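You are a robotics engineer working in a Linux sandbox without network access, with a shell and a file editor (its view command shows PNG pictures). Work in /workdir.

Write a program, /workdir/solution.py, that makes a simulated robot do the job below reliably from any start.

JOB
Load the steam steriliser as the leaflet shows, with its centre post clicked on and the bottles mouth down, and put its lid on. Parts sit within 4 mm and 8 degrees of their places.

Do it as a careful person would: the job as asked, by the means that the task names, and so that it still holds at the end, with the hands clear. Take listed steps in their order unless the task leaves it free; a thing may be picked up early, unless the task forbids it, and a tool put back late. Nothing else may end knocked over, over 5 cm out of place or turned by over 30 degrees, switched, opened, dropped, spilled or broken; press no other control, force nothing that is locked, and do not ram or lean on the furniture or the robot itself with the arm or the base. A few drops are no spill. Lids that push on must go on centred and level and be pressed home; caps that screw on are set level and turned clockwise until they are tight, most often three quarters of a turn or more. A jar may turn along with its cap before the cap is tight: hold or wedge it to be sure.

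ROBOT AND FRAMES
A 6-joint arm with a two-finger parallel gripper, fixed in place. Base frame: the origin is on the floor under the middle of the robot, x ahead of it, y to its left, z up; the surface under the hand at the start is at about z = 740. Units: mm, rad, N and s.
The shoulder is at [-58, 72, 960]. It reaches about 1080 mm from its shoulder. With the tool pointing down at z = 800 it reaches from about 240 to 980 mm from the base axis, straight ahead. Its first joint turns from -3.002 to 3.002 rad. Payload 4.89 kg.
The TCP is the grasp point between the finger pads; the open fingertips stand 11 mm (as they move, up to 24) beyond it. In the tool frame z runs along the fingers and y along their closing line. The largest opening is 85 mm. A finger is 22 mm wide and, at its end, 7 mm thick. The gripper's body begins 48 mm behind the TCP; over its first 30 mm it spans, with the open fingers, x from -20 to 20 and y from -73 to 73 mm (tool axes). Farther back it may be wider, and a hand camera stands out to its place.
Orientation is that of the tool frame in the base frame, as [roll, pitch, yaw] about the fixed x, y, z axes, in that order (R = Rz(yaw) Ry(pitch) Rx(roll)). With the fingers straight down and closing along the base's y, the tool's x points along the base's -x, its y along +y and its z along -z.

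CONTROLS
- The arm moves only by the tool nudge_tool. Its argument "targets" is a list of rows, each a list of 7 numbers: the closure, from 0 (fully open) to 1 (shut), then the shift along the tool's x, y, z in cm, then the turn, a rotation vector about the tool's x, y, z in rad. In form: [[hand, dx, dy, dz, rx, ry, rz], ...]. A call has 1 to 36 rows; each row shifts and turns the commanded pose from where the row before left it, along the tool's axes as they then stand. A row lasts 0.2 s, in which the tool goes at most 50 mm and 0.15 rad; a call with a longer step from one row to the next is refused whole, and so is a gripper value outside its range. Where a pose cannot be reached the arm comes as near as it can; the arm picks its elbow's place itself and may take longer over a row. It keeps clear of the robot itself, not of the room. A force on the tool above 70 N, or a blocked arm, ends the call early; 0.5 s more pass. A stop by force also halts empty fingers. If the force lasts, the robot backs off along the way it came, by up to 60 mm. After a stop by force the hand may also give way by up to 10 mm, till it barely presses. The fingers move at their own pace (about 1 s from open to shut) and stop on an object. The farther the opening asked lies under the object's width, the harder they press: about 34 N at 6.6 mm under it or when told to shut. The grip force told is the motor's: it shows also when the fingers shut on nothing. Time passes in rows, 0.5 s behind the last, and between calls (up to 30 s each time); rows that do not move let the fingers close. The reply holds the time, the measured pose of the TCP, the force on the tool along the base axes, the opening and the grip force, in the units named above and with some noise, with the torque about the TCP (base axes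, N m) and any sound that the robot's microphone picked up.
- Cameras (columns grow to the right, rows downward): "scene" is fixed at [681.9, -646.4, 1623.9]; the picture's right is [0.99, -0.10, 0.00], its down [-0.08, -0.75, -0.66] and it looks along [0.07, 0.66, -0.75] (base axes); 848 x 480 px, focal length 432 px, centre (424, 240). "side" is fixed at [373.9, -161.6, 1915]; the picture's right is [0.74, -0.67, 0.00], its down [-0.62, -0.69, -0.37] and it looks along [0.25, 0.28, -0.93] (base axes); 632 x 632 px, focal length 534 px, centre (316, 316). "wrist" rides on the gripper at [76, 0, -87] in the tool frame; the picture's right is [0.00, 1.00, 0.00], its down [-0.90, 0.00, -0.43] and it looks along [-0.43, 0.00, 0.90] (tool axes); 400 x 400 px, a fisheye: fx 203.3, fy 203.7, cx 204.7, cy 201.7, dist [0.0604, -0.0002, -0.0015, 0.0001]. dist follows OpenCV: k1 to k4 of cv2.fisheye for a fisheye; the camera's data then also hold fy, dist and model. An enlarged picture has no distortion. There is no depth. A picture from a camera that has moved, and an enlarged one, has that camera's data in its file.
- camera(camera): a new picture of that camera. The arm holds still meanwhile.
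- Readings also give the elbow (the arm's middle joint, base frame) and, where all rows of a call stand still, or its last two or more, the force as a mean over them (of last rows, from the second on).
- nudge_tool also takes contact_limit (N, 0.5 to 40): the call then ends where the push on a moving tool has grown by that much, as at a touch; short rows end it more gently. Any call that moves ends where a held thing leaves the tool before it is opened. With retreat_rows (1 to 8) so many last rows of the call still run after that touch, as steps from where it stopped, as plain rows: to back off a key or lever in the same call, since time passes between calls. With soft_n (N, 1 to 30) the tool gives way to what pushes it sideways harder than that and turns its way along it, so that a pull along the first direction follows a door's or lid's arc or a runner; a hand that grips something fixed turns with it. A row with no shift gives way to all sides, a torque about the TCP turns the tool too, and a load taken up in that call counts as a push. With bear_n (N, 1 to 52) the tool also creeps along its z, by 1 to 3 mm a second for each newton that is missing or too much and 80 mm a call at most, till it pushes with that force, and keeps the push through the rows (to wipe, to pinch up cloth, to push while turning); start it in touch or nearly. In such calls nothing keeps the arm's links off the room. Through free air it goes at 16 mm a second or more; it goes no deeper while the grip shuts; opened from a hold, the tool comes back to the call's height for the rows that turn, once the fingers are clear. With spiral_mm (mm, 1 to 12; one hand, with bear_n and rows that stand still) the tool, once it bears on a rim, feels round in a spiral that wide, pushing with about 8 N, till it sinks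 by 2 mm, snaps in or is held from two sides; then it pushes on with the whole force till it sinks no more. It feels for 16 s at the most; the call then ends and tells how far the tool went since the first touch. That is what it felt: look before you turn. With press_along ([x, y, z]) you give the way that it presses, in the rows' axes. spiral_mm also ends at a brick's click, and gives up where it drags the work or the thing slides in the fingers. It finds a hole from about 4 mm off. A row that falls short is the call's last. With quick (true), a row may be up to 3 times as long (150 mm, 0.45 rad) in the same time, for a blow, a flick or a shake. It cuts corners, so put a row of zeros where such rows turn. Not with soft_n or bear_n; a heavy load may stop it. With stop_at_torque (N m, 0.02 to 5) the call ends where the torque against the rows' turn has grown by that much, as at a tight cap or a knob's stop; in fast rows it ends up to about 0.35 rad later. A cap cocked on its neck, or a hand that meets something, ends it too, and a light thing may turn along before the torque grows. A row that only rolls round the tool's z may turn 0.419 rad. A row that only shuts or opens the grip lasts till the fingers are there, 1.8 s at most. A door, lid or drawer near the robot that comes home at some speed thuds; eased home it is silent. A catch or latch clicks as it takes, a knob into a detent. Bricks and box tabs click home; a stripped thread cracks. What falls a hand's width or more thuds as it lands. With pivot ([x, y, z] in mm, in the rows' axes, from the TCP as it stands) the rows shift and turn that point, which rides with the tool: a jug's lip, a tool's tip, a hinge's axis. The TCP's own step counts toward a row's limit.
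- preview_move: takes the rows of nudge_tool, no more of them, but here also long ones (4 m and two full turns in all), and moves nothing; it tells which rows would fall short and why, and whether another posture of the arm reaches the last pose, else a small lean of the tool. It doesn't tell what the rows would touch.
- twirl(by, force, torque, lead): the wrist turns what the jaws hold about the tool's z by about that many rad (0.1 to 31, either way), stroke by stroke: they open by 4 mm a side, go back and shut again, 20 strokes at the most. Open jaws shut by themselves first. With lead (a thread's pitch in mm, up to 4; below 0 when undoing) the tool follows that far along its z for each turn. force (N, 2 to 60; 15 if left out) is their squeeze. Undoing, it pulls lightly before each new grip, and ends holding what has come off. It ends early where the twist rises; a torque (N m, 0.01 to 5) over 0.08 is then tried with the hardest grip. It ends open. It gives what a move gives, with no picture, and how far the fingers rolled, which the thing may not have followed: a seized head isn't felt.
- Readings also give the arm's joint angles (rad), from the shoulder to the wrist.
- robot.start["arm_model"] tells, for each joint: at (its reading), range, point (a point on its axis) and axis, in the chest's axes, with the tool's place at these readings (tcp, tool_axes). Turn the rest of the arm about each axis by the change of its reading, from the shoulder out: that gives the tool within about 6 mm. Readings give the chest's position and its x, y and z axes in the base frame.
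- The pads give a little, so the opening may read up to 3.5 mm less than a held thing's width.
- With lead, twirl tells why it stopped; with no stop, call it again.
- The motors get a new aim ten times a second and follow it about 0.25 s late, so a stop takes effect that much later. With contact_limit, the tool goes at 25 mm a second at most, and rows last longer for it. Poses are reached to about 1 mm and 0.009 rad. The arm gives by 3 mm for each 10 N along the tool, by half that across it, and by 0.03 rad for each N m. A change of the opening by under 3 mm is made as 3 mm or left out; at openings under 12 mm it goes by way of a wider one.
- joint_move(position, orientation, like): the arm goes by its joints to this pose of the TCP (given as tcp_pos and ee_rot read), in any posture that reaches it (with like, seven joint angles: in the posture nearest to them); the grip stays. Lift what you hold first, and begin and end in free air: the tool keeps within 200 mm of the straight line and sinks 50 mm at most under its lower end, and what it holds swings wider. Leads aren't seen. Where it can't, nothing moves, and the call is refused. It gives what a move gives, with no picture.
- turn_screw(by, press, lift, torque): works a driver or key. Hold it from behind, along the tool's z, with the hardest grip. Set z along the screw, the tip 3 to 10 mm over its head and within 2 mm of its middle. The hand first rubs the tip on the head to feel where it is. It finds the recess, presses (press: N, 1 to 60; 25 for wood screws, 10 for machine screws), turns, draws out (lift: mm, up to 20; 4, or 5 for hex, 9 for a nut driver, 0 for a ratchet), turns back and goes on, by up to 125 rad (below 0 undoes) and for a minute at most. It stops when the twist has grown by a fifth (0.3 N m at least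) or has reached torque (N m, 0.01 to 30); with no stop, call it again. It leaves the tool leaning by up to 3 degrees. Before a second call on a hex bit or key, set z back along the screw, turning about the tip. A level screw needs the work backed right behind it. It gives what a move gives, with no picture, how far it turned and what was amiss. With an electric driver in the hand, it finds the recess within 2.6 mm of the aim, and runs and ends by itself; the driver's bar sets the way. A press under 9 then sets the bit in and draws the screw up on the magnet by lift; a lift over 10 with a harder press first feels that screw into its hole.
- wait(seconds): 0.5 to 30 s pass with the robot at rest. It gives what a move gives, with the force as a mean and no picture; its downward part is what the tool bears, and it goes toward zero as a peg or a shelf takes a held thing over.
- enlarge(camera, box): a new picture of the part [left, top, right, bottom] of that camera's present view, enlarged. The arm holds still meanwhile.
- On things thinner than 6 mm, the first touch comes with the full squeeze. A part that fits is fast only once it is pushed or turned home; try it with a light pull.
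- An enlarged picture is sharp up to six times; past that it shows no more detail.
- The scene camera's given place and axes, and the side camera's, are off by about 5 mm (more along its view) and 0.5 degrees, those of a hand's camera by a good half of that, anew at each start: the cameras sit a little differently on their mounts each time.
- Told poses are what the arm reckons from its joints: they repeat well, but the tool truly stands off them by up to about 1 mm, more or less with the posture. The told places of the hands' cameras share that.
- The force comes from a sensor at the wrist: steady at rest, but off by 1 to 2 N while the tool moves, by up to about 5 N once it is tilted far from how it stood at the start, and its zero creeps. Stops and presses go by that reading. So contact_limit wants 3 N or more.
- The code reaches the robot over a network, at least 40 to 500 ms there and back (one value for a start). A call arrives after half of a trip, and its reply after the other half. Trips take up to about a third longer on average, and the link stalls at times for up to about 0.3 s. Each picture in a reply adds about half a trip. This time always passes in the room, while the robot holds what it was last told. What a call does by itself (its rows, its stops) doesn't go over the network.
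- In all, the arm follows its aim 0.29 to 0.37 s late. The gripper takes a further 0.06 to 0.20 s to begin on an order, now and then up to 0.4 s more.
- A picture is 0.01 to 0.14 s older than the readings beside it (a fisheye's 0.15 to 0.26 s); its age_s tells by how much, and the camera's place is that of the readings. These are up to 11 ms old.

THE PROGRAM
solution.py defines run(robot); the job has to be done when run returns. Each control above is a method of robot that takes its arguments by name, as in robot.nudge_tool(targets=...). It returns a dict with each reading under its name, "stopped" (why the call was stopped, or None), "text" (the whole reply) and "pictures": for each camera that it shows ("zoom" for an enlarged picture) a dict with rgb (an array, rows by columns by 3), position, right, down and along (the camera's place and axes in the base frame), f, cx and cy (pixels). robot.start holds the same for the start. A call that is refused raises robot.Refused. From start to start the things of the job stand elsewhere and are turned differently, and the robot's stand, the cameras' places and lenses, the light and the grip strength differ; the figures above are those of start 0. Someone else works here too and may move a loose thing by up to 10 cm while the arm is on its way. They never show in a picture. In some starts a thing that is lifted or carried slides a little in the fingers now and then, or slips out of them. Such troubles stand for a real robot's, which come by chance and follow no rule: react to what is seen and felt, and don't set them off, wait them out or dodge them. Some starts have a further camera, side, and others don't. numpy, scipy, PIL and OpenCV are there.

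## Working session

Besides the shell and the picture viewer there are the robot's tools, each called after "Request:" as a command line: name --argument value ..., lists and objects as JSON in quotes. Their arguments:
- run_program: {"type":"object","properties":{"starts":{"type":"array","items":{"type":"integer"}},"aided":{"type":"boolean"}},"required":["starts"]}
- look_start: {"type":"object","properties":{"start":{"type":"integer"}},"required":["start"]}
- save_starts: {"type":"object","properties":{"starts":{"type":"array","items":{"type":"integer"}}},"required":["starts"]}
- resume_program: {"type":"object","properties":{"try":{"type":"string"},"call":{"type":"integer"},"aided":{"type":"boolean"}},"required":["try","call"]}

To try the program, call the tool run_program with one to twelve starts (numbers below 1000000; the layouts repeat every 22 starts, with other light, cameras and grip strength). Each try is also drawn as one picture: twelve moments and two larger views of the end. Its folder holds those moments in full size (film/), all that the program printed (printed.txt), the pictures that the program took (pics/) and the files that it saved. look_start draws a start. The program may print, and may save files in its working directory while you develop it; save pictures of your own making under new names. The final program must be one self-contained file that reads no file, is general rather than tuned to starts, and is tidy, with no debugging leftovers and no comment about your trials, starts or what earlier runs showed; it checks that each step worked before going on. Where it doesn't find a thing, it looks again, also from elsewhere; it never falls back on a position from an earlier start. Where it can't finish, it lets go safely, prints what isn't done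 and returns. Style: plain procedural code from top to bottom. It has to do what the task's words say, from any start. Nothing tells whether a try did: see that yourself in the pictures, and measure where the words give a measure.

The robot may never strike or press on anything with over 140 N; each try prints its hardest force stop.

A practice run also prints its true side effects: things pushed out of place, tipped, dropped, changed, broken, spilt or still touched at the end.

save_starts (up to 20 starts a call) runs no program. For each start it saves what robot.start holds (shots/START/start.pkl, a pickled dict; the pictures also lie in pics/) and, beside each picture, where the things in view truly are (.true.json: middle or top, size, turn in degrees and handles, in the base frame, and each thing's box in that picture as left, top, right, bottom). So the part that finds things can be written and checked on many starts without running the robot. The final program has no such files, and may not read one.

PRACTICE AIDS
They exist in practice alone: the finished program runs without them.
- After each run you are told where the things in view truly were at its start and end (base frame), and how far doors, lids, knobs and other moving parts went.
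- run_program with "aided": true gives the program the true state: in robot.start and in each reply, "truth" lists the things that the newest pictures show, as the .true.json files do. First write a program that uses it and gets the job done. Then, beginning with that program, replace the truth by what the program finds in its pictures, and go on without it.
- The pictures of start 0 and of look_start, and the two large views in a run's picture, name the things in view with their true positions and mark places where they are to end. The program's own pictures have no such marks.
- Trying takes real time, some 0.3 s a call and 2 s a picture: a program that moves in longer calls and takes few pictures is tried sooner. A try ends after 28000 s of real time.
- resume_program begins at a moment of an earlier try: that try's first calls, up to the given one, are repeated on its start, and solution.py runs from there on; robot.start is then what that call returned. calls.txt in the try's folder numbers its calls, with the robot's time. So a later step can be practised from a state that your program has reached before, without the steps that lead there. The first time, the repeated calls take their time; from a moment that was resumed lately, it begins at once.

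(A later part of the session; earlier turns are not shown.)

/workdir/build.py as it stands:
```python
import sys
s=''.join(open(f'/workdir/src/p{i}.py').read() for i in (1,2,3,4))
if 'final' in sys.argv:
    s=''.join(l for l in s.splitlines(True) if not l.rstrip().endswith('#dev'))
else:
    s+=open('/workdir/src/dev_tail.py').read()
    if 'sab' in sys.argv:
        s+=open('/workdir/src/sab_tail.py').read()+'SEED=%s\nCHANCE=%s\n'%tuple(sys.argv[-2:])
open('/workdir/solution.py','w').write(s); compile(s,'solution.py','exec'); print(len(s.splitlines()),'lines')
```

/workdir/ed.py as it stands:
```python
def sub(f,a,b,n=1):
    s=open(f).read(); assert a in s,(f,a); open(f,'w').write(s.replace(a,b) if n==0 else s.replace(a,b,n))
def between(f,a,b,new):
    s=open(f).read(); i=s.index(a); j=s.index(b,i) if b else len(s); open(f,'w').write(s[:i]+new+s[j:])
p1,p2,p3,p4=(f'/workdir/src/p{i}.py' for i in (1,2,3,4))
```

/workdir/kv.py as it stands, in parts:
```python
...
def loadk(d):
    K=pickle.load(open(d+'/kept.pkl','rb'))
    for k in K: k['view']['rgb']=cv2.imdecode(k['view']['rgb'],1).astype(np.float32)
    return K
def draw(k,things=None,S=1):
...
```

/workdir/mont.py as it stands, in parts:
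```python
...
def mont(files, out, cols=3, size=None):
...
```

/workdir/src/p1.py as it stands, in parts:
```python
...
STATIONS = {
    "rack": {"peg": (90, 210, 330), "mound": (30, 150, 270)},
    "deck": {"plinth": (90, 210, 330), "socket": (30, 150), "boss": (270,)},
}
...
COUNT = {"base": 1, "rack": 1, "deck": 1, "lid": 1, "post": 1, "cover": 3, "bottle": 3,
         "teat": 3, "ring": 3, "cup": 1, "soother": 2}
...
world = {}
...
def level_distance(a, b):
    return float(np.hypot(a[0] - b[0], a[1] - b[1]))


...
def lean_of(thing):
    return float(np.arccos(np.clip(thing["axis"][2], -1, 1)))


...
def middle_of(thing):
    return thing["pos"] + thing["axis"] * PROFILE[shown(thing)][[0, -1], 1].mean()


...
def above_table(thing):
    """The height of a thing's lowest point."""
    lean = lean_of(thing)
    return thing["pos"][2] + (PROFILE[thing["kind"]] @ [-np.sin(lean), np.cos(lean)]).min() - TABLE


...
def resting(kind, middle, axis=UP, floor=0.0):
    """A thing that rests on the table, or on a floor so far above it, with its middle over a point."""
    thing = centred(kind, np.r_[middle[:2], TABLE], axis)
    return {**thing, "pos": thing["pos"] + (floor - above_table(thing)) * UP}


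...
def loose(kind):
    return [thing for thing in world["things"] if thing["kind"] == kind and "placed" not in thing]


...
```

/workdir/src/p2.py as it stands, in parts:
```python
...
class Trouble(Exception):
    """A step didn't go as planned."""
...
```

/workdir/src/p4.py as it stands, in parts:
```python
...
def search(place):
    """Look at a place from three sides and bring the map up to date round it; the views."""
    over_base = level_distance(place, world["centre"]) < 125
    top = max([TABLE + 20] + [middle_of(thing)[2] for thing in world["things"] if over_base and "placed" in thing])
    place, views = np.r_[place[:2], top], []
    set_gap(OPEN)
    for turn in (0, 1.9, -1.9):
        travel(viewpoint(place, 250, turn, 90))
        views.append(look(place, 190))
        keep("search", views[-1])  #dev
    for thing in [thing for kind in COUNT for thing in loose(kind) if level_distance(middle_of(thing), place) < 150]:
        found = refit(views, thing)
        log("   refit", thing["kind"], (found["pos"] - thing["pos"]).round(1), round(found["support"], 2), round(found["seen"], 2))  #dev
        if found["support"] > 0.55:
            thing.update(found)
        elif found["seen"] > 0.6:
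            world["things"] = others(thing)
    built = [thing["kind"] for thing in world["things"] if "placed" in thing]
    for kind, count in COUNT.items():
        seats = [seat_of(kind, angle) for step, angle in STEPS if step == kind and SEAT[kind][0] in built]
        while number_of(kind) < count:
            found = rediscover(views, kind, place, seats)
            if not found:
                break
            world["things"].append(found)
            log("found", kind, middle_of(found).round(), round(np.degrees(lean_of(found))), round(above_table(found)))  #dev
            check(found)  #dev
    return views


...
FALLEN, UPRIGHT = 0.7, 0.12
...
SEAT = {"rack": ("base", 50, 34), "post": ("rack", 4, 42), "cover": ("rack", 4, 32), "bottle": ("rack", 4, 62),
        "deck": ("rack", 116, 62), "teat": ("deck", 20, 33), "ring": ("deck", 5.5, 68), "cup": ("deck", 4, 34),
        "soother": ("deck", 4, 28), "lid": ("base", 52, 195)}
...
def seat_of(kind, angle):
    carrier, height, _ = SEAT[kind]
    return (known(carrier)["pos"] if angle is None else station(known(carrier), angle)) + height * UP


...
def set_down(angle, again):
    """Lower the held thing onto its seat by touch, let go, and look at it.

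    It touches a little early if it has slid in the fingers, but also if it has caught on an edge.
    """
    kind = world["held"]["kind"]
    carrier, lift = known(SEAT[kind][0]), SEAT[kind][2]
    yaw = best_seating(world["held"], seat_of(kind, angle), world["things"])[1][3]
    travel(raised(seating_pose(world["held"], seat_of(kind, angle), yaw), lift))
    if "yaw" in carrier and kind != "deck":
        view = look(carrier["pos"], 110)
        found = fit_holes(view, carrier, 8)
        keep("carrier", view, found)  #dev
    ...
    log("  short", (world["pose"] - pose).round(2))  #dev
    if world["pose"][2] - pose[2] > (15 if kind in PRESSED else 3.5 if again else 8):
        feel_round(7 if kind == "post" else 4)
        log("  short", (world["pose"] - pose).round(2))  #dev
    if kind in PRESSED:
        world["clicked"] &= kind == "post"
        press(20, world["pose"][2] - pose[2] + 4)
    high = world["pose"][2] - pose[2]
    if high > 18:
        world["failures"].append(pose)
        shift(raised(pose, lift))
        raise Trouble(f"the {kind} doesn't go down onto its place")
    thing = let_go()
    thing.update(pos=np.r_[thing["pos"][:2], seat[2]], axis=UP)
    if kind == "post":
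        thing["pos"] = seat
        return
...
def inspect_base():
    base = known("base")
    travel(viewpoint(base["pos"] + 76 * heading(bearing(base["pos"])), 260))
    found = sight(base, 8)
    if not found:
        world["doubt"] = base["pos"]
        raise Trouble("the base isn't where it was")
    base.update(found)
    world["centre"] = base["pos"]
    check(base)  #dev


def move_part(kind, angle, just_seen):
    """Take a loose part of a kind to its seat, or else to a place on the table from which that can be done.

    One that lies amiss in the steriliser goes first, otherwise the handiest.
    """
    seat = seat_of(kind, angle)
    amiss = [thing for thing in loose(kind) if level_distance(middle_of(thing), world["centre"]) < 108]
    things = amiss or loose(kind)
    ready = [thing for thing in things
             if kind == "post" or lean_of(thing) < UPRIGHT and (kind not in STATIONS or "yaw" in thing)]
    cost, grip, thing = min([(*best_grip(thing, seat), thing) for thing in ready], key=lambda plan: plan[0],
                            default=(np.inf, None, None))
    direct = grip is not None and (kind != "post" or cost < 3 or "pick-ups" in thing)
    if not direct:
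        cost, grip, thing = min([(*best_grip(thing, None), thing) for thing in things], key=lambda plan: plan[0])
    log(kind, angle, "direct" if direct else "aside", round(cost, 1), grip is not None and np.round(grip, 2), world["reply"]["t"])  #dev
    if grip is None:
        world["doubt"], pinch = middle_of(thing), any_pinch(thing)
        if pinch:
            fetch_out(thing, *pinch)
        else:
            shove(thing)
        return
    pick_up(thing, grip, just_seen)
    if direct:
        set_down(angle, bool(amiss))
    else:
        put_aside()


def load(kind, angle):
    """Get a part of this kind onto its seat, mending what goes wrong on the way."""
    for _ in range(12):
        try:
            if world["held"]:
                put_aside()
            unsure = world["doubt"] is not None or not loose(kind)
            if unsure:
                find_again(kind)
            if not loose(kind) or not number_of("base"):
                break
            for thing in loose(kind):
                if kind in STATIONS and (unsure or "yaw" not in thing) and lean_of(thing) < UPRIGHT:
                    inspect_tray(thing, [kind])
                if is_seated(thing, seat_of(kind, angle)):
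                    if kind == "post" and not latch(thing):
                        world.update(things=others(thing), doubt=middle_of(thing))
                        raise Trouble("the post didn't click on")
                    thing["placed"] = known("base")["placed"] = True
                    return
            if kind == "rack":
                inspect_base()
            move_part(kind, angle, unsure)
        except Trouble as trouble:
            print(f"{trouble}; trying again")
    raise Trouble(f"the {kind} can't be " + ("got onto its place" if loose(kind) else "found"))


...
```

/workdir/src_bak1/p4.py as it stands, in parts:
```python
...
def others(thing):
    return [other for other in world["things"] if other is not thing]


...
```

Request:
run_program --starts '[1,5,7,8,9,11]' --aided true

```text
start 1: the program ran to its end; ended at 574 s after 152 calls; force stops 0; side effects: none; picture: runs/020_start1/film.png
truly, at the start (base frame, mm): steriliser base middle [596.0, 89.0, 772.0], turned -43.0 degrees; bottle rack middle [337.0, 186.0, 763.0], turned 49.0 degrees; teat deck middle [675.0, -176.0, 756.0], turned 135.0 degrees; steriliser lid middle [1087.0, 35.0, 845.0], turned 98.0 degrees; washed bottle middle [526.0, 389.0, 793.0], turned 134.0 degrees; washed cover middle [236.0, 422.0, 764.0], turned -24.0 degrees; washed teat middle [462.0, -9.0, 758.0], turned 150.0 degrees; washed ring middle [851.0, -152.0, 750.0], turned 40.0 degrees; washed bottle middle [537.0, 501.0, 793.0], turned -167.0 degrees; washed cover middle [202.0, 317.0, 764.0], turned -83.0 degrees; washed teat middle [502.0, 224.0, 758.0], turned 113.0 degrees; washed ring middle [909.0, -266.0, 750.0], turned 174.0 degrees; washed bottle middle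 [406.0, 508.0, 793.0], turned -117.0 degrees; washed cover middle [410.0, 362.0, 764.0], turned -76.0 degrees; washed teat middle [804.0, -55.0, 758.0], turned -25.0 degrees; washed ring middle [803.0, 118.0, 750.0], turned 4.0 degrees
truly, at the end (base frame, mm): steriliser base middle [596.0, 89.0, 772.0], turned -43.0 degrees; bottle rack middle [595.0, 168.0, 827.0], turned 29.0 degrees; teat deck middle [675.0, -176.0, 756.0], turned 135.0 degrees; steriliser lid middle [1087.0, 35.0, 845.0], turned 98.0 degrees; washed bottle middle [526.0, 389.0, 793.0], turned 134.0 degrees; washed cover middle [236.0, 422.0, 764.0], turned -24.0 degrees; washed teat middle [462.0, -9.0, 758.0], turned 150.0 degrees; washed ring middle [851.0, -152.0, 750.0], turned 40.0 degrees; washed bottle middle [537.0, 501.0, 793.0], turned -167.0 degrees; washed cover middle [202.0, 317.0, 764.0], turned -83.0 degrees; washed teat middle [502.0, 224.0, 758.0], turned 113.0 degrees; washed ring middle [909.0, -266.0, 750.0], turned 174.0 degrees; washed bottle middle [406.0, 508.0, 793.0], turned -117.0 degrees; washed cover middle [410.0, 362.0, 764.0], turned -76.0 degrees; washed teat middle [804.0, -55.0, 758.0], turned -25.0 degrees; washed ring middle [803.0, 118.0, 750.0], turned 4.0 degrees
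The step FAILED the rack can't be got onto its place
Giving up: the rack can't be got onto its place. Not done: rack, post, cover, cover, cover, bottle, bottle, bottle, deck, teat, teat, teat, ring, ring
cpu 100 t 573.6

start 5: the program ran to its end; ended at 387 s after 133 calls; force stops 0; side effects: none; picture: runs/020_start5/film.png
truly, at the start (base frame, mm): steriliser base middle [594.0, 170.0, 772.0], turned -45.0 degrees; bottle rack middle [342.0, 271.0, 763.0], turned -31.0 degrees; teat deck middle [742.0, -108.0, 756.0], turned 63.0 degrees; steriliser lid middle [1090.0, 47.0, 845.0], turned 55.0 degrees; washed bottle middle [584.0, 449.0, 793.0], turned 152.0 degrees; washed cover middle [214.0, 380.0, 764.0], turned -168.0 degrees; washed teat middle [433.0, 106.0, 758.0], turned 163.0 degrees; washed ring middle [825.0, -315.0, 750.0], turned -141.0 degrees; washed bottle middle [416.0, 468.0, 793.0], turned -169.0 degrees; washed cover middle [276.0, 513.0, 764.0], turned 28.0 degrees; washed teat middle [506.0, 38.0, 758.0], turned -83.0 degrees; washed ring middle [1010.0, -195.0, 750.0], turned 106.0 degrees; washed bottle middle [465.0, 624.0, 793.0], turned -126.0 degrees; washed cover middle [598.0, 574.0, 764.0], turned -90.0 degrees; washed teat middle [612.0, -17.0, 758.0], turned 139.0 degrees; washed ring middle [839.0, 93.0, 750.0], turned 101.0 degrees
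truly, at the end (base frame, mm): steriliser base middle [594.0, 170.0, 772.0], turned -45.0 degrees; bottle rack middle [613.0, 205.0, 827.0], turned -57.0 degrees; teat deck middle [742.0, -108.0, 756.0], turned 63.0 degrees; steriliser lid middle [1090.0, 47.0, 845.0], turned 55.0 degrees; washed bottle middle [584.0, 449.0, 793.0], turned 152.0 degrees; washed cover middle [214.0, 380.0, 764.0], turned -168.0 degrees; washed teat middle [433.0, 106.0, 758.0], turned 163.0 degrees; washed ring middle [825.0, -315.0, 750.0], turned -141.0 degrees; washed bottle middle [416.0, 468.0, 793.0], turned -169.0 degrees; washed cover middle [276.0, 513.0, 764.0], turned 28.0 degrees; washed teat middle [506.0, 38.0, 758.0], turned -83.0 degrees; washed ring middle [1010.0, -195.0, 750.0], turned 106.0 degrees; washed bottle middle [465.0, 624.0, 793.0], turned -126.0 degrees; washed cover middle [598.0, 574.0, 764.0], turned -90.0 degrees; washed teat middle [612.0, -17.0, 758.0], turned 139.0 degrees; washed ring middle [839.0, 93.0, 750.0], turned 101.0 degrees
The step FAILED the rack can't be got onto its place
Giving up: the rack can't be got onto its place. Not done: rack, post, cover, cover, cover, bottle, bottle, bottle, deck, teat, teat, teat, ring, ring
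cpu 46 t 387.3

start 7: the program ran to its end; ended at 440 s after 133 calls; force stops 0; side effects: none; picture: runs/020_start7/film.png
truly, at the start (base frame, mm): steriliser base middle [664.0, 324.0, 772.0], turned -45.0 degrees; bottle rack middle [458.0, 512.0, 763.0], turned -50.0 degrees; teat deck middle [769.0, 84.0, 756.0], turned -47.0 degrees; steriliser lid middle [1111.0, 212.0, 845.0], turned 169.0 degrees; washed bottle middle [636.0, 607.0, 793.0], turned 107.0 degrees; washed cover middle [186.0, 530.0, 764.0], turned -31.0 degrees; washed teat middle [347.0, 327.0, 758.0], turned -149.0 degrees; washed ring middle [850.0, -44.0, 750.0], turned 40.0 degrees; washed bottle middle [565.0, 676.0, 793.0], turned -164.0 degrees; washed cover middle [318.0, 599.0, 764.0], turned -23.0 degrees; washed teat middle [511.0, 250.0, 758.0], turned -114.0 degrees; washed ring middle [912.0, -87.0, 750.0], turned -52.0 degrees; washed bottle middle [471.0, 717.0, 793.0], turned -117.0 degrees; washed cover middle [363.0, 762.0, 764.0], turned 115.0 degrees; washed teat middle [859.0, 280.0, 758.0], turned -109.0 degrees; washed ring middle [812.0, 434.0, 750.0], turned -167.0 degrees
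truly, at the end (base frame, mm): steriliser base middle [664.0, 324.0, 772.0], turned -45.0 degrees; bottle rack middle [678.0, 378.0, 827.0], turned -71.0 degrees; teat deck middle [769.0, 84.0, 756.0], turned -47.0 degrees; steriliser lid middle [1111.0, 212.0, 845.0], turned 169.0 degrees; washed bottle middle [636.0, 607.0, 793.0], turned 107.0 degrees; washed cover middle [186.0, 530.0, 764.0], turned -31.0 degrees; washed teat middle [347.0, 327.0, 758.0], turned -149.0 degrees; washed ring middle [850.0, -44.0, 750.0], turned 40.0 degrees; washed bottle middle [565.0, 676.0, 793.0], turned -164.0 degrees; washed cover middle [318.0, 599.0, 764.0], turned -23.0 degrees; washed teat middle [511.0, 250.0, 758.0], turned -114.0 degrees; washed ring middle [912.0, -87.0, 750.0], turned -52.0 degrees; washed bottle middle [471.0, 717.0, 793.0], turned -117.0 degrees; washed cover middle [363.0, 762.0, 764.0], turned 115.0 degrees; washed teat middle [859.0, 280.0, 758.0], turned -109.0 degrees; washed ring middle [812.0, 434.0, 750.0], turned -167.0 degrees
The step FAILED the rack can't be got onto its place
Giving up: the rack can't be got onto its place. Not done: rack, post, cover, cover, cover, bottle, bottle, bottle, deck, teat, teat, teat, ring, ring
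cpu 53 t 439.4

start 8: the program ran to its end; ended at 1760 s after 530 calls; force stops 0; side effects: none; picture: runs/020_start8/film.png
truly, at the start (base frame, mm): steriliser base middle [672.0, 253.0, 772.0], turned 132.0 degrees; bottle rack middle [452.0, 430.0, 763.0], turned -144.0 degrees; teat deck middle [769.0, 18.0, 756.0], turned -47.0 degrees; steriliser lid middle [1133.0, 61.0, 845.0], turned -170.0 degrees; washed bottle middle [608.0, 520.0, 793.0], turned 126.0 degrees; washed cover middle [317.0, 326.0, 764.0], turned -69.0 degrees; washed teat middle [513.0, 182.0, 758.0], turned -161.0 degrees; washed ring middle [927.0, -97.0, 750.0], turned 163.0 degrees; washed bottle middle [562.0, 605.0, 793.0], turned -162.0 degrees; washed cover middle [310.0, 669.0, 764.0], turned 123.0 degrees; washed teat middle [548.0, 92.0, 758.0], turned -87.0 degrees; washed ring middle [863.0, -157.0, 750.0], turned -132.0 degrees; washed bottle middle [536.0, 707.0, 793.0], turned -150.0 degrees; washed cover middle [239.0, 494.0, 764.0], turned -74.0 degrees; washed teat middle [639.0, -42.0, 758.0], turned -153.0 degrees; washed ring middle [798.0, 354.0, 750.0], turned 35.0 degrees
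truly, at the end (base frame, mm): steriliser base middle [672.0, 253.0, 772.0], turned 132.0 degrees; bottle rack middle [671.0, 254.0, 813.0], turned -115.0 degrees; teat deck middle [672.0, 254.0, 922.0], turned 6.0 degrees; steriliser lid middle [672.0, 253.0, 897.0], turned -150.0 degrees; washed bottle middle [666.0, 315.0, 847.0], turned 128.0 degrees; washed cover middle [722.0, 290.0, 818.0], turned 95.0 degrees; washed teat middle [728.0, 229.0, 944.0], turned -170.0 degrees; washed ring middle [623.0, 218.0, 922.0], turned -169.0 degrees; washed bottle middle [726.0, 228.0, 847.0], turned 166.0 degrees; washed cover middle [676.0, 192.0, 818.0], turned 147.0 degrees; washed teat middle [623.0, 218.0, 944.0], turned -79.0 degrees; washed ring middle [665.0, 316.0, 922.0], turned -41.0 degrees; washed bottle middle [620.0, 218.0, 847.0], turned 175.0 degrees; washed cover middle [616.0, 280.0, 818.0], turned 96.0 degrees; washed teat middle [665.0, 315.0, 944.0], turned -120.0 degrees; washed ring middle [728.0, 229.0, 922.0], turned 28.0 degrees
The rack mended in 174
The post mended in 118
The cover mended in 161
The bottle mended in 58
The deck mended in 111
The teat mended in 133
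The soother mended in 101
The steriliser is loaded and its lid is on.
cpu 108 t 1759.8

start 9: the program ran to its end; ended at 464 s after 153 calls; force stops 0; side effects: none; picture: runs/020_start9/film.png
truly, at the start (base frame, mm): steriliser base middle [657.0, 83.0, 772.0], turned -50.0 degrees; bottle rack middle [419.0, 206.0, 763.0], turned -41.0 degrees; teat deck middle [742.0, -204.0, 756.0], turned 144.0 degrees; steriliser lid middle [1135.0, -56.0, 845.0], turned 131.0 degrees; washed bottle middle [620.0, 316.0, 793.0], turned 119.0 degrees; washed cover middle [352.0, 495.0, 764.0], turned 150.0 degrees; washed teat middle [450.0, 37.0, 758.0], turned 93.0 degrees; washed ring middle [869.0, -76.0, 750.0], turned 173.0 degrees; washed bottle middle [647.0, 489.0, 793.0], turned -176.0 degrees; washed cover middle [164.0, 340.0, 764.0], turned -101.0 degrees; washed teat middle [518.0, -39.0, 758.0], turned 33.0 degrees; washed ring middle [922.0, -282.0, 750.0], turned -141.0 degrees; washed bottle middle [542.0, 451.0, 793.0], turned -92.0 degrees; washed cover middle [442.0, 636.0, 764.0], turned -83.0 degrees; washed teat middle [607.0, -98.0, 758.0], turned 127.0 degrees; washed ring middle [899.0, 16.0, 750.0], turned 134.0 degrees
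truly, at the end (base frame, mm): steriliser base middle [657.0, 83.0, 772.0], turned -50.0 degrees; bottle rack middle [647.0, 121.0, 827.0], turned -72.0 degrees; teat deck middle [742.0, -204.0, 756.0], turned 144.0 degrees; steriliser lid middle [1135.0, -56.0, 845.0], turned 131.0 degrees; washed bottle middle [620.0, 316.0, 793.0], turned 119.0 degrees; washed cover middle [352.0, 495.0, 764.0], turned 150.0 degrees; washed teat middle [450.0, 37.0, 758.0], turned 93.0 degrees; washed ring middle [869.0, -76.0, 750.0], turned 173.0 degrees; washed bottle middle [647.0, 489.0, 793.0], turned -176.0 degrees; washed cover middle [164.0, 340.0, 764.0], turned -101.0 degrees; washed teat middle [518.0, -39.0, 758.0], turned 33.0 degrees; washed ring middle [922.0, -282.0, 750.0], turned -141.0 degrees; washed bottle middle [542.0, 451.0, 793.0], turned -92.0 degrees; washed cover middle [442.0, 636.0, 764.0], turned -83.0 degrees; washed teat middle [607.0, -98.0, 758.0], turned 127.0 degrees; washed ring middle [899.0, 16.0, 750.0], turned 134.0 degrees
The step FAILED the rack can't be got onto its place
Giving up: the rack can't be got onto its place. Not done: rack, post, cover, cover, cover, bottle, bottle, bottle, deck, teat, teat, teat, ring, ring
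cpu 81 t 464.0

start 11: the program ran to its end; ended at 472 s after 141 calls; force stops 0; side effects: none; picture: runs/020_start11/film.png
truly, at the start (base frame, mm): steriliser base middle [692.0, 103.0, 772.0], turned -45.0 degrees; bottle rack middle [450.0, 210.0, 763.0], turned -141.0 degrees; teat deck middle [788.0, -139.0, 756.0], turned -54.0 degrees; steriliser lid middle [1111.0, -15.0, 845.0], turned 92.0 degrees; washed bottle middle [517.0, 356.0, 793.0], turned 134.0 degrees; washed cover middle [298.0, 430.0, 764.0], turned -76.0 degrees; washed teat middle [575.0, -117.0, 758.0], turned -127.0 degrees; washed ring middle [860.0, -361.0, 750.0], turned -157.0 degrees; washed bottle middle [635.0, 502.0, 793.0], turned 145.0 degrees; washed cover middle [247.0, 257.0, 764.0], turned 15.0 degrees; washed teat middle [554.0, 20.0, 758.0], turned 82.0 degrees; washed ring middle [970.0, -208.0, 750.0], turned 112.0 degrees; washed bottle middle [469.0, 493.0, 793.0], turned -123.0 degrees; washed cover middle [609.0, 274.0, 764.0], turned 169.0 degrees; washed teat middle [615.0, -32.0, 758.0], turned -65.0 degrees; washed ring middle [745.0, 288.0, 750.0], turned 27.0 degrees
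truly, at the end (base frame, mm): steriliser base middle [692.0, 103.0, 772.0], turned -45.0 degrees; bottle rack middle [637.0, 170.0, 827.0], turned -138.0 degrees; teat deck middle [788.0, -139.0, 756.0], turned -54.0 degrees; steriliser lid middle [1111.0, -15.0, 845.0], turned 92.0 degrees; washed bottle middle [517.0, 356.0, 793.0], turned 134.0 degrees; washed cover middle [298.0, 430.0, 764.0], turned -76.0 degrees; washed teat middle [575.0, -117.0, 758.0], turned -127.0 degrees; washed ring middle [860.0, -361.0, 750.0], turned -157.0 degrees; washed bottle middle [635.0, 502.0, 793.0], turned 145.0 degrees; washed cover middle [247.0, 257.0, 764.0], turned 15.0 degrees; washed teat middle [554.0, 20.0, 758.0], turned 82.0 degrees; washed ring middle [970.0, -208.0, 750.0], turned 112.0 degrees; washed bottle middle [469.0, 493.0, 793.0], turned -123.0 degrees; washed cover middle [609.0, 274.0, 764.0], turned 169.0 degrees; washed teat middle [615.0, -32.0, 758.0], turned -65.0 degrees; washed ring middle [745.0, 288.0, 750.0], turned 27.0 degrees
The step FAILED the rack can't be got onto its place
Giving up: the rack can't be got onto its place. Not done: rack, post, cover, cover, cover, bottle, bottle, bottle, deck, teat, teat, teat, ring, ring
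cpu 88 t 472.4
```

```bash
cd /workdir; for s in 5 7; do awk '/SABOTAGE base/{f=1} f{print}' runs/020_start$s/log.txt | grep -v -e "truth-err" -e "refit [a-q,s-z]" | cut -c1-140 | head -34; echo; done
```

```text
SABOTAGE base [19. 36.  0.]
rack None direct 0.0 [0.77 0.   0.   0.  ] 130.3
  gripped rack True 17.7 36.1 [-0.6 -1.  -0.2]
  short [-0.71 -0.31 14.3  -0.01 -0.   -0.  ]
  NOTE 177.4 the tool went since the first touch: [-0.2, 1.3, -0.3]
  spiral None [-1.5, -0.5, 7.1]
  short [-0.31  1.19 13.6  -0.01  0.   -0.  ]
miss [-0.115 -0.01  -2.799  0.     0.     0.   ]
  placed rack 13.6 [-0.3  1.1  0. ]
   refit rack [-0.7  0.4 13.6] 0.77 1.0
The step FAILED the rack can't be got onto its place
Giving up: the rack can't be got onto its place. Not done: rack, post, cover, cover, cover, bottle, bottle, bottle, deck, teat, teat, teat, 
cpu 46 t 387.3

SABOTAGE base [13. 53.  0.]
rack None direct 0.0 [0.91 0.   0.   0.  ] 142.5
  gripped rack True 17.5 30.1 [ 0.6 -0.7  0.6]
  short [ 0.56  0.2  14.2  -0.    0.    0.  ]
  NOTE 193.4 the tool went since the first touch: [0.5, 0.9, -0.6]
  spiral None [-1.7, -0.6, 6.6]
  short [ 1.16  1.1  13.7  -0.01  0.    0.  ]
miss [ 0.992  0.3   -3.6    0.     0.002 -0.   ]
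  placed rack 13.7 [1.3 1.2 0. ]
   refit rack [-0.2 -0.1 13.5] 0.95 1.0
   refit ring [0.9 0.6 0. ] 0.74 1.0
   fit cup [707. 494. 758.] 0 0 0.45 [0, 0, 1]
The step FAILED the rack can't be got onto its place
Giving up: the rack can't be got onto its place. Not done: rack, post, cover, cover, cover, bottle, bottle, bottle, deck, teat, teat, teat, 
cpu 53 t 439.4
```

```bash
cd /workdir; python3 - <<'E'
from ed import *
sub(p4,'''    for thing in [thing for kind in COUNT for thing in loose(kind) if level''','''    for thing in [thing for kind in SEAT for thing in loose(kind) if level''')
sub(p4,'''    if high > 18:''','''    if high > (7 if kind == "rack" else 18):''')
sub(p4,'''    It touches a little early if it has slid in the fingers, but also if it has caught on an edge.
''','''    It touches a little early if it is squeezed oval or has slid in the fingers, but also if it has
    caught on an edge, or if the rack has met the rim of a base that has been moved.
''')
sub(p4,'''        world["doubt"] = base["pos"]
        raise Trouble("the base isn't where it was")''','''        world.update(things=others(base), doubt=base["pos"])
        raise Trouble("the base isn't where it was")''')
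sub(p4,'''    One that lies amiss in the steriliser goes first, otherwise the handiest.
    """
    seat = seat_of(kind, angle)
    amiss = [thing for thing in loose(kind) if level_distance(middle_of(thing), world["centre"]) < 108]
    things = amiss or loose(kind)
    ready = [thing for thing in things
             if kind == "post" or lean_of(thing) < UPRIGHT and (kind not in STATIONS or "yaw" in thing)]
''','''    One that lies amiss on the steriliser goes first, otherwise the handiest. A rack that hides the base is put aside.
    """
    amiss = [thing for thing in loose(kind) if level_distance(middle_of(thing), world["centre"]) < 108
             or kind == "rack" and above_table(thing) + 100 * lean_of(thing) > 20]
    things = amiss or loose(kind)
    ready = [thing for thing in things
             if kind == "post" or lean_of(thing) < UPRIGHT and (kind not in STATIONS or "yaw" in thing)]
    if kind == "rack" and amiss:
        ready = []
    elif kind == "rack":
        inspect_base()
    seat = seat_of(kind, angle)
''')
sub(p4,'''            if kind == "rack":
                inspect_base()
            move_part''','''            move_part''')
E
python3 build.py sab 1 "dict(cover=.2,bottle=.35,teat=.2,ring=.2,cup=.3,soother=.3,post=.6,deck=.5,lid=.5,rack=.3,base=1)"; grep -n "def find_again" -A16 src/p4.py
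```

```text
1873 lines
169:def find_again(kind):
170-    """Search where the map is in doubt, and then all over the table till no part of this kind is missing."""
171-    searched = [] if world["doubt"] is None else [world["doubt"]]
172-    views = search(world["doubt"]) if searched else []
173-    world["doubt"] = None
174-    for rings in ((), *SURVEYS):
175-        for sought in ("base", kind):
176-            if number_of(sought) < COUNT[sought]:
177-                views = survey(rings, bearing(world["centre"])) or views
178-                for point in leads(views, sought, world["centre"], 800)[:3] if views else []:
179-                    if number_of(sought) < COUNT[sought] and all(level_distance(point, place) > 50 for place in searched):
180-                        searched.append(point)
181-                        search(point)
182-
183-
184-# ---------------------------------------------------------------- choosing grips
185-
```

Request:
run_program --starts '[1,5,7,9,11]' --aided true

```text
start 1: the program ran to its end; ended at 3602 s after 917 calls; force stops 0; side effects: st bottle2 on the floor; picture: runs/021_start1/film.png
truly, at the start (base frame, mm): steriliser base middle [596.0, 89.0, 772.0], turned -43.0 degrees; bottle rack middle [337.0, 186.0, 763.0], turned 49.0 degrees; teat deck middle [675.0, -176.0, 756.0], turned 135.0 degrees; steriliser lid middle [1087.0, 35.0, 845.0], turned 98.0 degrees; washed bottle middle [526.0, 389.0, 793.0], turned 134.0 degrees; washed cover middle [236.0, 422.0, 764.0], turned -24.0 degrees; washed teat middle [462.0, -9.0, 758.0], turned 150.0 degrees; washed ring middle [851.0, -152.0, 750.0], turned 40.0 degrees; washed bottle middle [537.0, 501.0, 793.0], turned -167.0 degrees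; washed cover middle [202.0, 317.0, 764.0], turned -83.0 degrees; washed teat middle [502.0, 224.0, 758.0], turned 113.0 degrees; washed ring middle [909.0, -266.0, 750.0], turned 174.0 degrees; washed bottle middle [406.0, 508.0, 793.0], turned -117.0 degrees; washed cover middle [410.0, 362.0, 764.0], turned -76.0 degrees; washed teat middle [804.0, -55.0, 758.0], turned -25.0 degrees; washed ring middle [803.0, 118.0, 750.0], turned 4.0 degrees
truly, at the end (base frame, mm): steriliser base middle [596.0, 89.0, 772.0], turned -43.0 degrees; bottle rack middle [595.0, 88.0, 813.0], turned 40.0 degrees; teat deck middle [595.0, 88.0, 922.0], turned 144.0 degrees; steriliser lid middle [596.0, 89.0, 897.0], turned 106.0 degrees; washed bottle middle [575.0, 31.0, 847.0], turned 116.0 degrees; washed cover middle [534.0, 78.0, 818.0], turned -68.0 degrees; washed teat middle [559.0, 39.0, 944.0], turned 139.0 degrees; washed ring middle [560.0, 39.0, 922.0], turned 91.0 degrees; washed bottle middle [555.0, 133.0, 847.0], turned 144.0 degrees; washed cover middle [634.0, 42.0, 818.0], turned -5.0 degrees; washed teat middle [570.0, 143.0, 944.0], turned 83.0 degrees; washed ring middle [570.0, 142.0, 922.0], turned 77.0 degrees; washed bottle middle [430.0, 61.0, 26.0], turned 56.0 degrees; washed cover middle [614.0, 146.0, 818.0], turned 128.0 degrees; washed teat middle [655.0, 81.0, 944.0], turned -15.0 degrees; washed ring middle [655.0, 80.0, 922.0], turned -11.0 degrees
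The post mended in 130
The cover mended in 121
The bottle mended in 62
The bottle mended in 1129
The step FAILED the bottle can't be found
The deck mended in 141
The ring mended in 96
The soother mended in 124
The steriliser is loaded and its lid is on.
cpu 753 t 3602.1

start 5: the program ran to its end; ended at 2107 s after 673 calls; force stops 0; side effects: none; picture: runs/021_start5/film.png
truly, at the start (base frame, mm): steriliser base middle [594.0, 170.0, 772.0], turned -45.0 degrees; bottle rack middle [342.0, 271.0, 763.0], turned -31.0 degrees; teat deck middle [742.0, -108.0, 756.0], turned 63.0 degrees; steriliser lid middle [1090.0, 47.0, 845.0], turned 55.0 degrees; washed bottle middle [584.0, 449.0, 793.0], turned 152.0 degrees; washed cover middle [214.0, 380.0, 764.0], turned -168.0 degrees; washed teat middle [433.0, 106.0, 758.0], turned 163.0 degrees; washed ring middle [825.0, -315.0, 750.0], turned -141.0 degrees; washed bottle middle [416.0, 468.0, 793.0], turned -169.0 degrees; washed cover middle [276.0, 513.0, 764.0], turned 28.0 degrees; washed teat middle [506.0, 38.0, 758.0], turned -83.0 degrees; washed ring middle [1010.0, -195.0, 750.0], turned 106.0 degrees; washed bottle middle [465.0, 624.0, 793.0], turned -126.0 degrees; washed cover middle [598.0, 574.0, 764.0], turned -90.0 degrees; washed teat middle [612.0, -17.0, 758.0], turned 139.0 degrees; washed ring middle [839.0, 93.0, 750.0], turned 101.0 degrees
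truly, at the end (base frame, mm): steriliser base middle [608.0, 162.0, 772.0], turned -47.0 degrees; bottle rack middle [608.0, 163.0, 813.0], turned -63.0 degrees; teat deck middle [608.0, 163.0, 922.0], turned 57.0 degrees; steriliser lid middle [609.0, 163.0, 897.0], turned 73.0 degrees; washed bottle middle [605.0, 103.0, 847.0], turned 158.0 degrees; washed cover middle [613.0, 225.0, 818.0], turned 27.0 degrees; washed teat middle [605.0, 102.0, 944.0], turned 159.0 degrees; washed ring middle [605.0, 102.0, 922.0], turned -51.0 degrees; washed bottle middle [555.0, 197.0, 847.0], turned 152.0 degrees; washed cover middle [553.0, 135.0, 818.0], turned -13.0 degrees; washed teat middle [557.0, 197.0, 944.0], turned -61.0 degrees; washed ring middle [663.0, 191.0, 922.0], turned -155.0 degrees; washed bottle middle [662.0, 192.0, 847.0], turned -172.0 degrees; washed cover middle [657.0, 131.0, 818.0], turned 72.0 degrees; washed teat middle [663.0, 191.0, 944.0], turned 158.0 degrees; washed ring middle [556.0, 197.0, 922.0], turned 80.0 degrees
The post mended in 191
The cover mended in 169
The deck mended in 171
The teat mended in 53
The ring mended in 100
The step FAILED the cup can't be got onto its place
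The lid mended in 110
The steriliser is loaded and its lid is on.
cpu 168 t 2107.0

start 7: the program ran to its end; ended at 1759 s after 544 calls; force stops 0; side effects: none; picture: runs/021_start7/film.png
truly, at the start (base frame, mm): steriliser base middle [664.0, 324.0, 772.0], turned -45.0 degrees; bottle rack middle [458.0, 512.0, 763.0], turned -50.0 degrees; teat deck middle [769.0, 84.0, 756.0], turned -47.0 degrees; steriliser lid middle [1111.0, 212.0, 845.0], turned 169.0 degrees; washed bottle middle [636.0, 607.0, 793.0], turned 107.0 degrees; washed cover middle [186.0, 530.0, 764.0], turned -31.0 degrees; washed teat middle [347.0, 327.0, 758.0], turned -149.0 degrees; washed ring middle [850.0, -44.0, 750.0], turned 40.0 degrees; washed bottle middle [565.0, 676.0, 793.0], turned -164.0 degrees; washed cover middle [318.0, 599.0, 764.0], turned -23.0 degrees; washed teat middle [511.0, 250.0, 758.0], turned -114.0 degrees; washed ring middle [912.0, -87.0, 750.0], turned -52.0 degrees; washed bottle middle [471.0, 717.0, 793.0], turned -117.0 degrees; washed cover middle [363.0, 762.0, 764.0], turned 115.0 degrees; washed teat middle [859.0, 280.0, 758.0], turned -109.0 degrees; washed ring middle [812.0, 434.0, 750.0], turned -167.0 degrees
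truly, at the end (base frame, mm): steriliser base middle [664.0, 324.0, 772.0], turned -45.0 degrees; bottle rack middle [665.0, 323.0, 813.0], turned -68.0 degrees; teat deck middle [665.0, 323.0, 922.0], turned -67.0 degrees; steriliser lid middle [663.0, 325.0, 897.0], turned -171.0 degrees; washed bottle middle [656.0, 263.0, 847.0], turned 89.0 degrees; washed cover middle [674.0, 382.0, 818.0], turned 164.0 degrees; washed teat middle [616.0, 360.0, 944.0], turned -161.0 degrees; washed ring middle [721.0, 347.0, 922.0], turned 71.0 degrees; washed bottle middle [721.0, 345.0, 847.0], turned 171.0 degrees; washed cover middle [713.0, 286.0, 818.0], turned 54.0 degrees; washed teat middle [656.0, 262.0, 944.0], turned -130.0 degrees; washed ring middle [617.0, 360.0, 922.0], turned -73.0 degrees; washed bottle middle [616.0, 360.0, 847.0], turned -168.0 degrees; washed cover middle [608.0, 301.0, 818.0], turned 68.0 degrees; washed teat middle [721.0, 346.0, 944.0], turned -102.0 degrees; washed ring middle [655.0, 262.0, 922.0], turned -84.0 degrees
The post mended in 156
The bottle mended in 56
The deck mended in 106
The teat mended in 176
The cup mended in 60
The lid mended in 132
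The steriliser is loaded and its lid is on.
cpu 138 t 1759.0

start 9: the program ran to its end; ended at 2476 s after 771 calls; force stops 0; side effects: none; picture: runs/021_start9/film.png
truly, at the start (base frame, mm): steriliser base middle [657.0, 83.0, 772.0], turned -50.0 degrees; bottle rack middle [419.0, 206.0, 763.0], turned -41.0 degrees; teat deck middle [742.0, -204.0, 756.0], turned 144.0 degrees; steriliser lid middle [1135.0, -56.0, 845.0], turned 131.0 degrees; washed bottle middle [620.0, 316.0, 793.0], turned 119.0 degrees; washed cover middle [352.0, 495.0, 764.0], turned 150.0 degrees; washed teat middle [450.0, 37.0, 758.0], turned 93.0 degrees; washed ring middle [869.0, -76.0, 750.0], turned 173.0 degrees; washed bottle middle [647.0, 489.0, 793.0], turned -176.0 degrees; washed cover middle [164.0, 340.0, 764.0], turned -101.0 degrees; washed teat middle [518.0, -39.0, 758.0], turned 33.0 degrees; washed ring middle [922.0, -282.0, 750.0], turned -141.0 degrees; washed bottle middle [542.0, 451.0, 793.0], turned -92.0 degrees; washed cover middle [442.0, 636.0, 764.0], turned -83.0 degrees; washed teat middle [607.0, -98.0, 758.0], turned 127.0 degrees; washed ring middle [899.0, 16.0, 750.0], turned 134.0 degrees
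truly, at the end (base frame, mm): steriliser base middle [657.0, 83.0, 772.0], turned -50.0 degrees; bottle rack middle [656.0, 84.0, 813.0], turned -76.0 degrees; teat deck middle [656.0, 85.0, 922.0], turned 165.0 degrees; steriliser lid middle [657.0, 83.0, 897.0], turned 145.0 degrees; washed bottle middle [639.0, 26.0, 847.0], turned 115.0 degrees; washed cover middle [672.0, 144.0, 818.0], turned -16.0 degrees; washed teat middle [640.0, 26.0, 944.0], turned 90.0 degrees; washed ring middle [640.0, 26.0, 922.0], turned -119.0 degrees; washed bottle middle [612.0, 128.0, 847.0], turned 144.0 degrees; washed cover middle [596.0, 69.0, 818.0], turned -158.0 degrees; washed teat middle [715.0, 101.0, 944.0], turned 50.0 degrees; washed ring middle [613.0, 128.0, 922.0], turned -102.0 degrees; washed bottle middle [714.0, 100.0, 847.0], turned -126.0 degrees; washed cover middle [699.0, 41.0, 818.0], turned -8.0 degrees; washed teat middle [613.0, 127.0, 944.0], turned 105.0 degrees; washed ring middle [715.0, 101.0, 922.0], turned 136.0 degrees
The cover mended in 103
The cover mended in 106
The deck mended in 96
The teat mended in 631
The teat mended in 166
The cup mended in 132
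The soother mended in 87
The soother mended in 235
The lid mended in 114
The steriliser is loaded and its lid is on.
cpu 381 t 2476.3

start 11: the program ran to its end; ended at 1685 s after 540 calls; force stops 0; side effects: none; picture: runs/021_start11/film.png
truly, at the start (base frame, mm): steriliser base middle [692.0, 103.0, 772.0], turned -45.0 degrees; bottle rack middle [450.0, 210.0, 763.0], turned -141.0 degrees; teat deck middle [788.0, -139.0, 756.0], turned -54.0 degrees; steriliser lid middle [1111.0, -15.0, 845.0], turned 92.0 degrees; washed bottle middle [517.0, 356.0, 793.0], turned 134.0 degrees; washed cover middle [298.0, 430.0, 764.0], turned -76.0 degrees; washed teat middle [575.0, -117.0, 758.0], turned -127.0 degrees; washed ring middle [860.0, -361.0, 750.0], turned -157.0 degrees; washed bottle middle [635.0, 502.0, 793.0], turned 145.0 degrees; washed cover middle [247.0, 257.0, 764.0], turned 15.0 degrees; washed teat middle [554.0, 20.0, 758.0], turned 82.0 degrees; washed ring middle [970.0, -208.0, 750.0], turned 112.0 degrees; washed bottle middle [469.0, 493.0, 793.0], turned -123.0 degrees; washed cover middle [609.0, 274.0, 764.0], turned 169.0 degrees; washed teat middle [615.0, -32.0, 758.0], turned -65.0 degrees; washed ring middle [745.0, 288.0, 750.0], turned 27.0 degrees
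truly, at the end (base frame, mm): steriliser base middle [692.0, 103.0, 772.0], turned -45.0 degrees; bottle rack middle [692.0, 105.0, 813.0], turned -137.0 degrees; teat deck middle [692.0, 104.0, 922.0], turned -22.0 degrees; steriliser lid middle [692.0, 104.0, 897.0], turned 102.0 degrees; washed bottle middle [710.0, 162.0, 847.0], turned 126.0 degrees; washed cover middle [651.0, 149.0, 818.0], turned 177.0 degrees; washed teat middle [632.0, 97.0, 944.0], turned -105.0 degrees; washed ring middle [717.0, 161.0, 922.0], turned -110.0 degrees; washed bottle middle [632.0, 91.0, 847.0], turned 121.0 degrees; washed cover middle [673.0, 48.0, 818.0], turned 136.0 degrees; washed teat middle [716.0, 161.0, 944.0], turned 89.0 degrees; washed ring middle [730.0, 56.0, 922.0], turned 111.0 degrees; washed bottle middle [735.0, 61.0, 847.0], turned -94.0 degrees; washed cover middle [751.0, 117.0, 818.0], turned -13.0 degrees; washed teat middle [730.0, 56.0, 944.0], turned -88.0 degrees; washed ring middle [633.0, 97.0, 922.0], turned 97.0 degrees
The post mended in 112
The bottle mended in 123
The bottle mended in 157
The teat mended in 61
The soother mended in 112
The soother mended in 81
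The lid mended in 56
The steriliser is loaded and its lid is on.
cpu 140 t 1685.4
```

```bash
cd /workdir; f(){ awk -v a="$2" -v b="$3" -v k="${5:-1}" '$0~a{c++; if(c==k)f=1} f{print} f&&$0~b{exit}' $1/log.txt | grep -v -e "truth-err" -e refit -e "   fit" -e press -e "  short" -e carrier| cut -c1-120 | head -$4; echo ----; }; f runs/021_start1 "SABOTAGE bottle" "mended in" 40 2; f runs/021_start5 "SABOTAGE cup" "FAILED" 22; f runs/021_start9 "SABOTAGE teat" "mended in" 24;  f runs/021_start5 "SABOTAGE post" "mended in" 20
```

```text
SABOTAGE bottle 30 36
  NOTE 958.6 heard: thud, thud
LOST bottle [576.  66. 981.] 241 78.3 0.2
the bottle slipped out of the fingers; trying again
bottle 210 direct 0.2 [0.69 0.   0.   0.  ] 1424.3
  sight bottle [3.9 7.7 0. ] 0.36 1.0
  gripped bottle False 45.3 0.1 [ 0.1  0.2 -0.3]
the fingers didn't get hold of the bottle; trying again
found bottle [571. 409. 844.] 0 0
bottle 210 direct 0.2 [0.68 0.   0.   0.  ] 1991.9
  sight bottle [ 0.3 -0.1  0. ] 0.95 1.0
  gripped bottle True 51.6 22.3 [ 0.2 -0.3  0.4]
  sight bottle [ 0.1 -0.5  0. ] 0.92 1.0
  placed bottle 0.2 [ 0.2 -0.7  0. ]
The bottle mended in 1129
----
SABOTAGE cup 19 29
LOST cup [652. 144. 975.] 235 59.7 0.0
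the cup slipped out of the fingers; trying again
found cup [632. 143. 928.] 97 171
cup 270 aside inf False 1553.9
  shove None
the fingers have no room round the cup; trying again
cup 270 aside inf False 1610.7
  shove None
the fingers have no room round the cup; trying again
cup 270 aside inf False 1641.1
  shove None
the fingers have no room round the cup; trying again
cup 270 aside inf False 1671.6
  shove None
the fingers have no room round the cup; trying again
cup 270 aside inf False 1702.1
  shove None
the fingers have no room round the cup; trying again
cup 270 aside inf False 1733.0
  shove None
the fingers have no room round the cup; trying again
----
SABOTAGE teat 12 28
  NOTE 1015.4 heard: thud
LOST teat [659. -27. 952.] 212 54.0 0.0
the teat slipped out of the fingers; trying again
teat 210 direct 0.0 [-0.08  0.    0.    0.  ] 1521.6
  sight teat [ 2.6 -1.1  0. ] 1.0 1.0
  gripped teat True 23.5 6.1 [0.5 0.4 0.6]
  sight teat [-0.1  0.6  0. ] 0.99 1.0
  placed teat 5.8 [-0.2  0.6  0. ]
found teat [638. -45. 758.] 0 0
The teat mended in 631
----
SABOTAGE post 3 32
LOST post [636. 329. 801.] 45 47.1 0.0
the post slipped out of the fingers; trying again
found post [669. 264. 755.] 90 0
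post None aside inf False 338.2
  shove [[754.88, 212.14, 772.29, 0.93, -0.4, -0.0], [698.64, 253.83, 772.29, 0.93, -0.4, 0.0]]
found post [621. 298. 755.] 90 0
post None direct 2.0 [  2.59   0.3    0.2  -19.  ] 409.1
  sight post [0.2 0.2 0. ] 0.94 1.0
  gripped post True 21.6 35.9 [ 1.  -0.  -0.1]
  NOTE 469.2 heard: snap
The post mended in 191
----
```

```bash
cd /workdir; awk '/SABOTAGE teat/{f=1} f{print} /mended in/{if(f)exit}' runs/021_start9/log.txt | grep -e "fit teat" | cut -c1-80 | head -12; python3 build.py; python3 - <<'E'
import sys; sys.argv=['x']
exec(open('kv.py').read().split("if __name__")[0])
ims=[]
K=loadk('runs/021_start9'); S=[k for k in K if k['tag']=='search' and k['t']>1015][:3]; ims+=[draw(k,[resting('teat',np.array([638,-45,0.]))]) for k in S]
K=loadk('runs/021_start5'); S=[k for k in K if k['tag']=='search' and k['step'][0]=='cup'][:3]; ims+=[draw(k) for k in S]
mont(ims,'tmp/s.png',3,450)
E
```

```text
   refit teat [0.6 0.6 0. ] 0.83 1.0
   fit teat [638.  27. 944.] 0 186 0.98 [1, 1, 1]
   fit teat [716.  98. 944.] 0 186 0.0 [0, 0, 0]
   fit teat [614. 128. 944.] 0 186 0.08 [0, 0, 0]
   fit teat [637. -44. 758.] 0 0 0.5 [1, 1, 0]
   fit teat [637. -44. 758.] 0 0 0.47 [1, 1, 0]
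   fit teat [639.  26. 944.] 0 186 0.0 []
   fit teat [716.  99. 944.] 0 186 0.0 []
   fit teat [614. 129. 944.] 0 186 0.0 []
   fit teat [138. 913. 758.] 0 0 0.0 [1, 1, 1]
   fit teat [ 28. 779. 758.] 0 0 0.0 [1, 1, 1]
   fit teat [139. 913. 758.] 0 0 0.0 [1, 1, 1]
1834 lines
```

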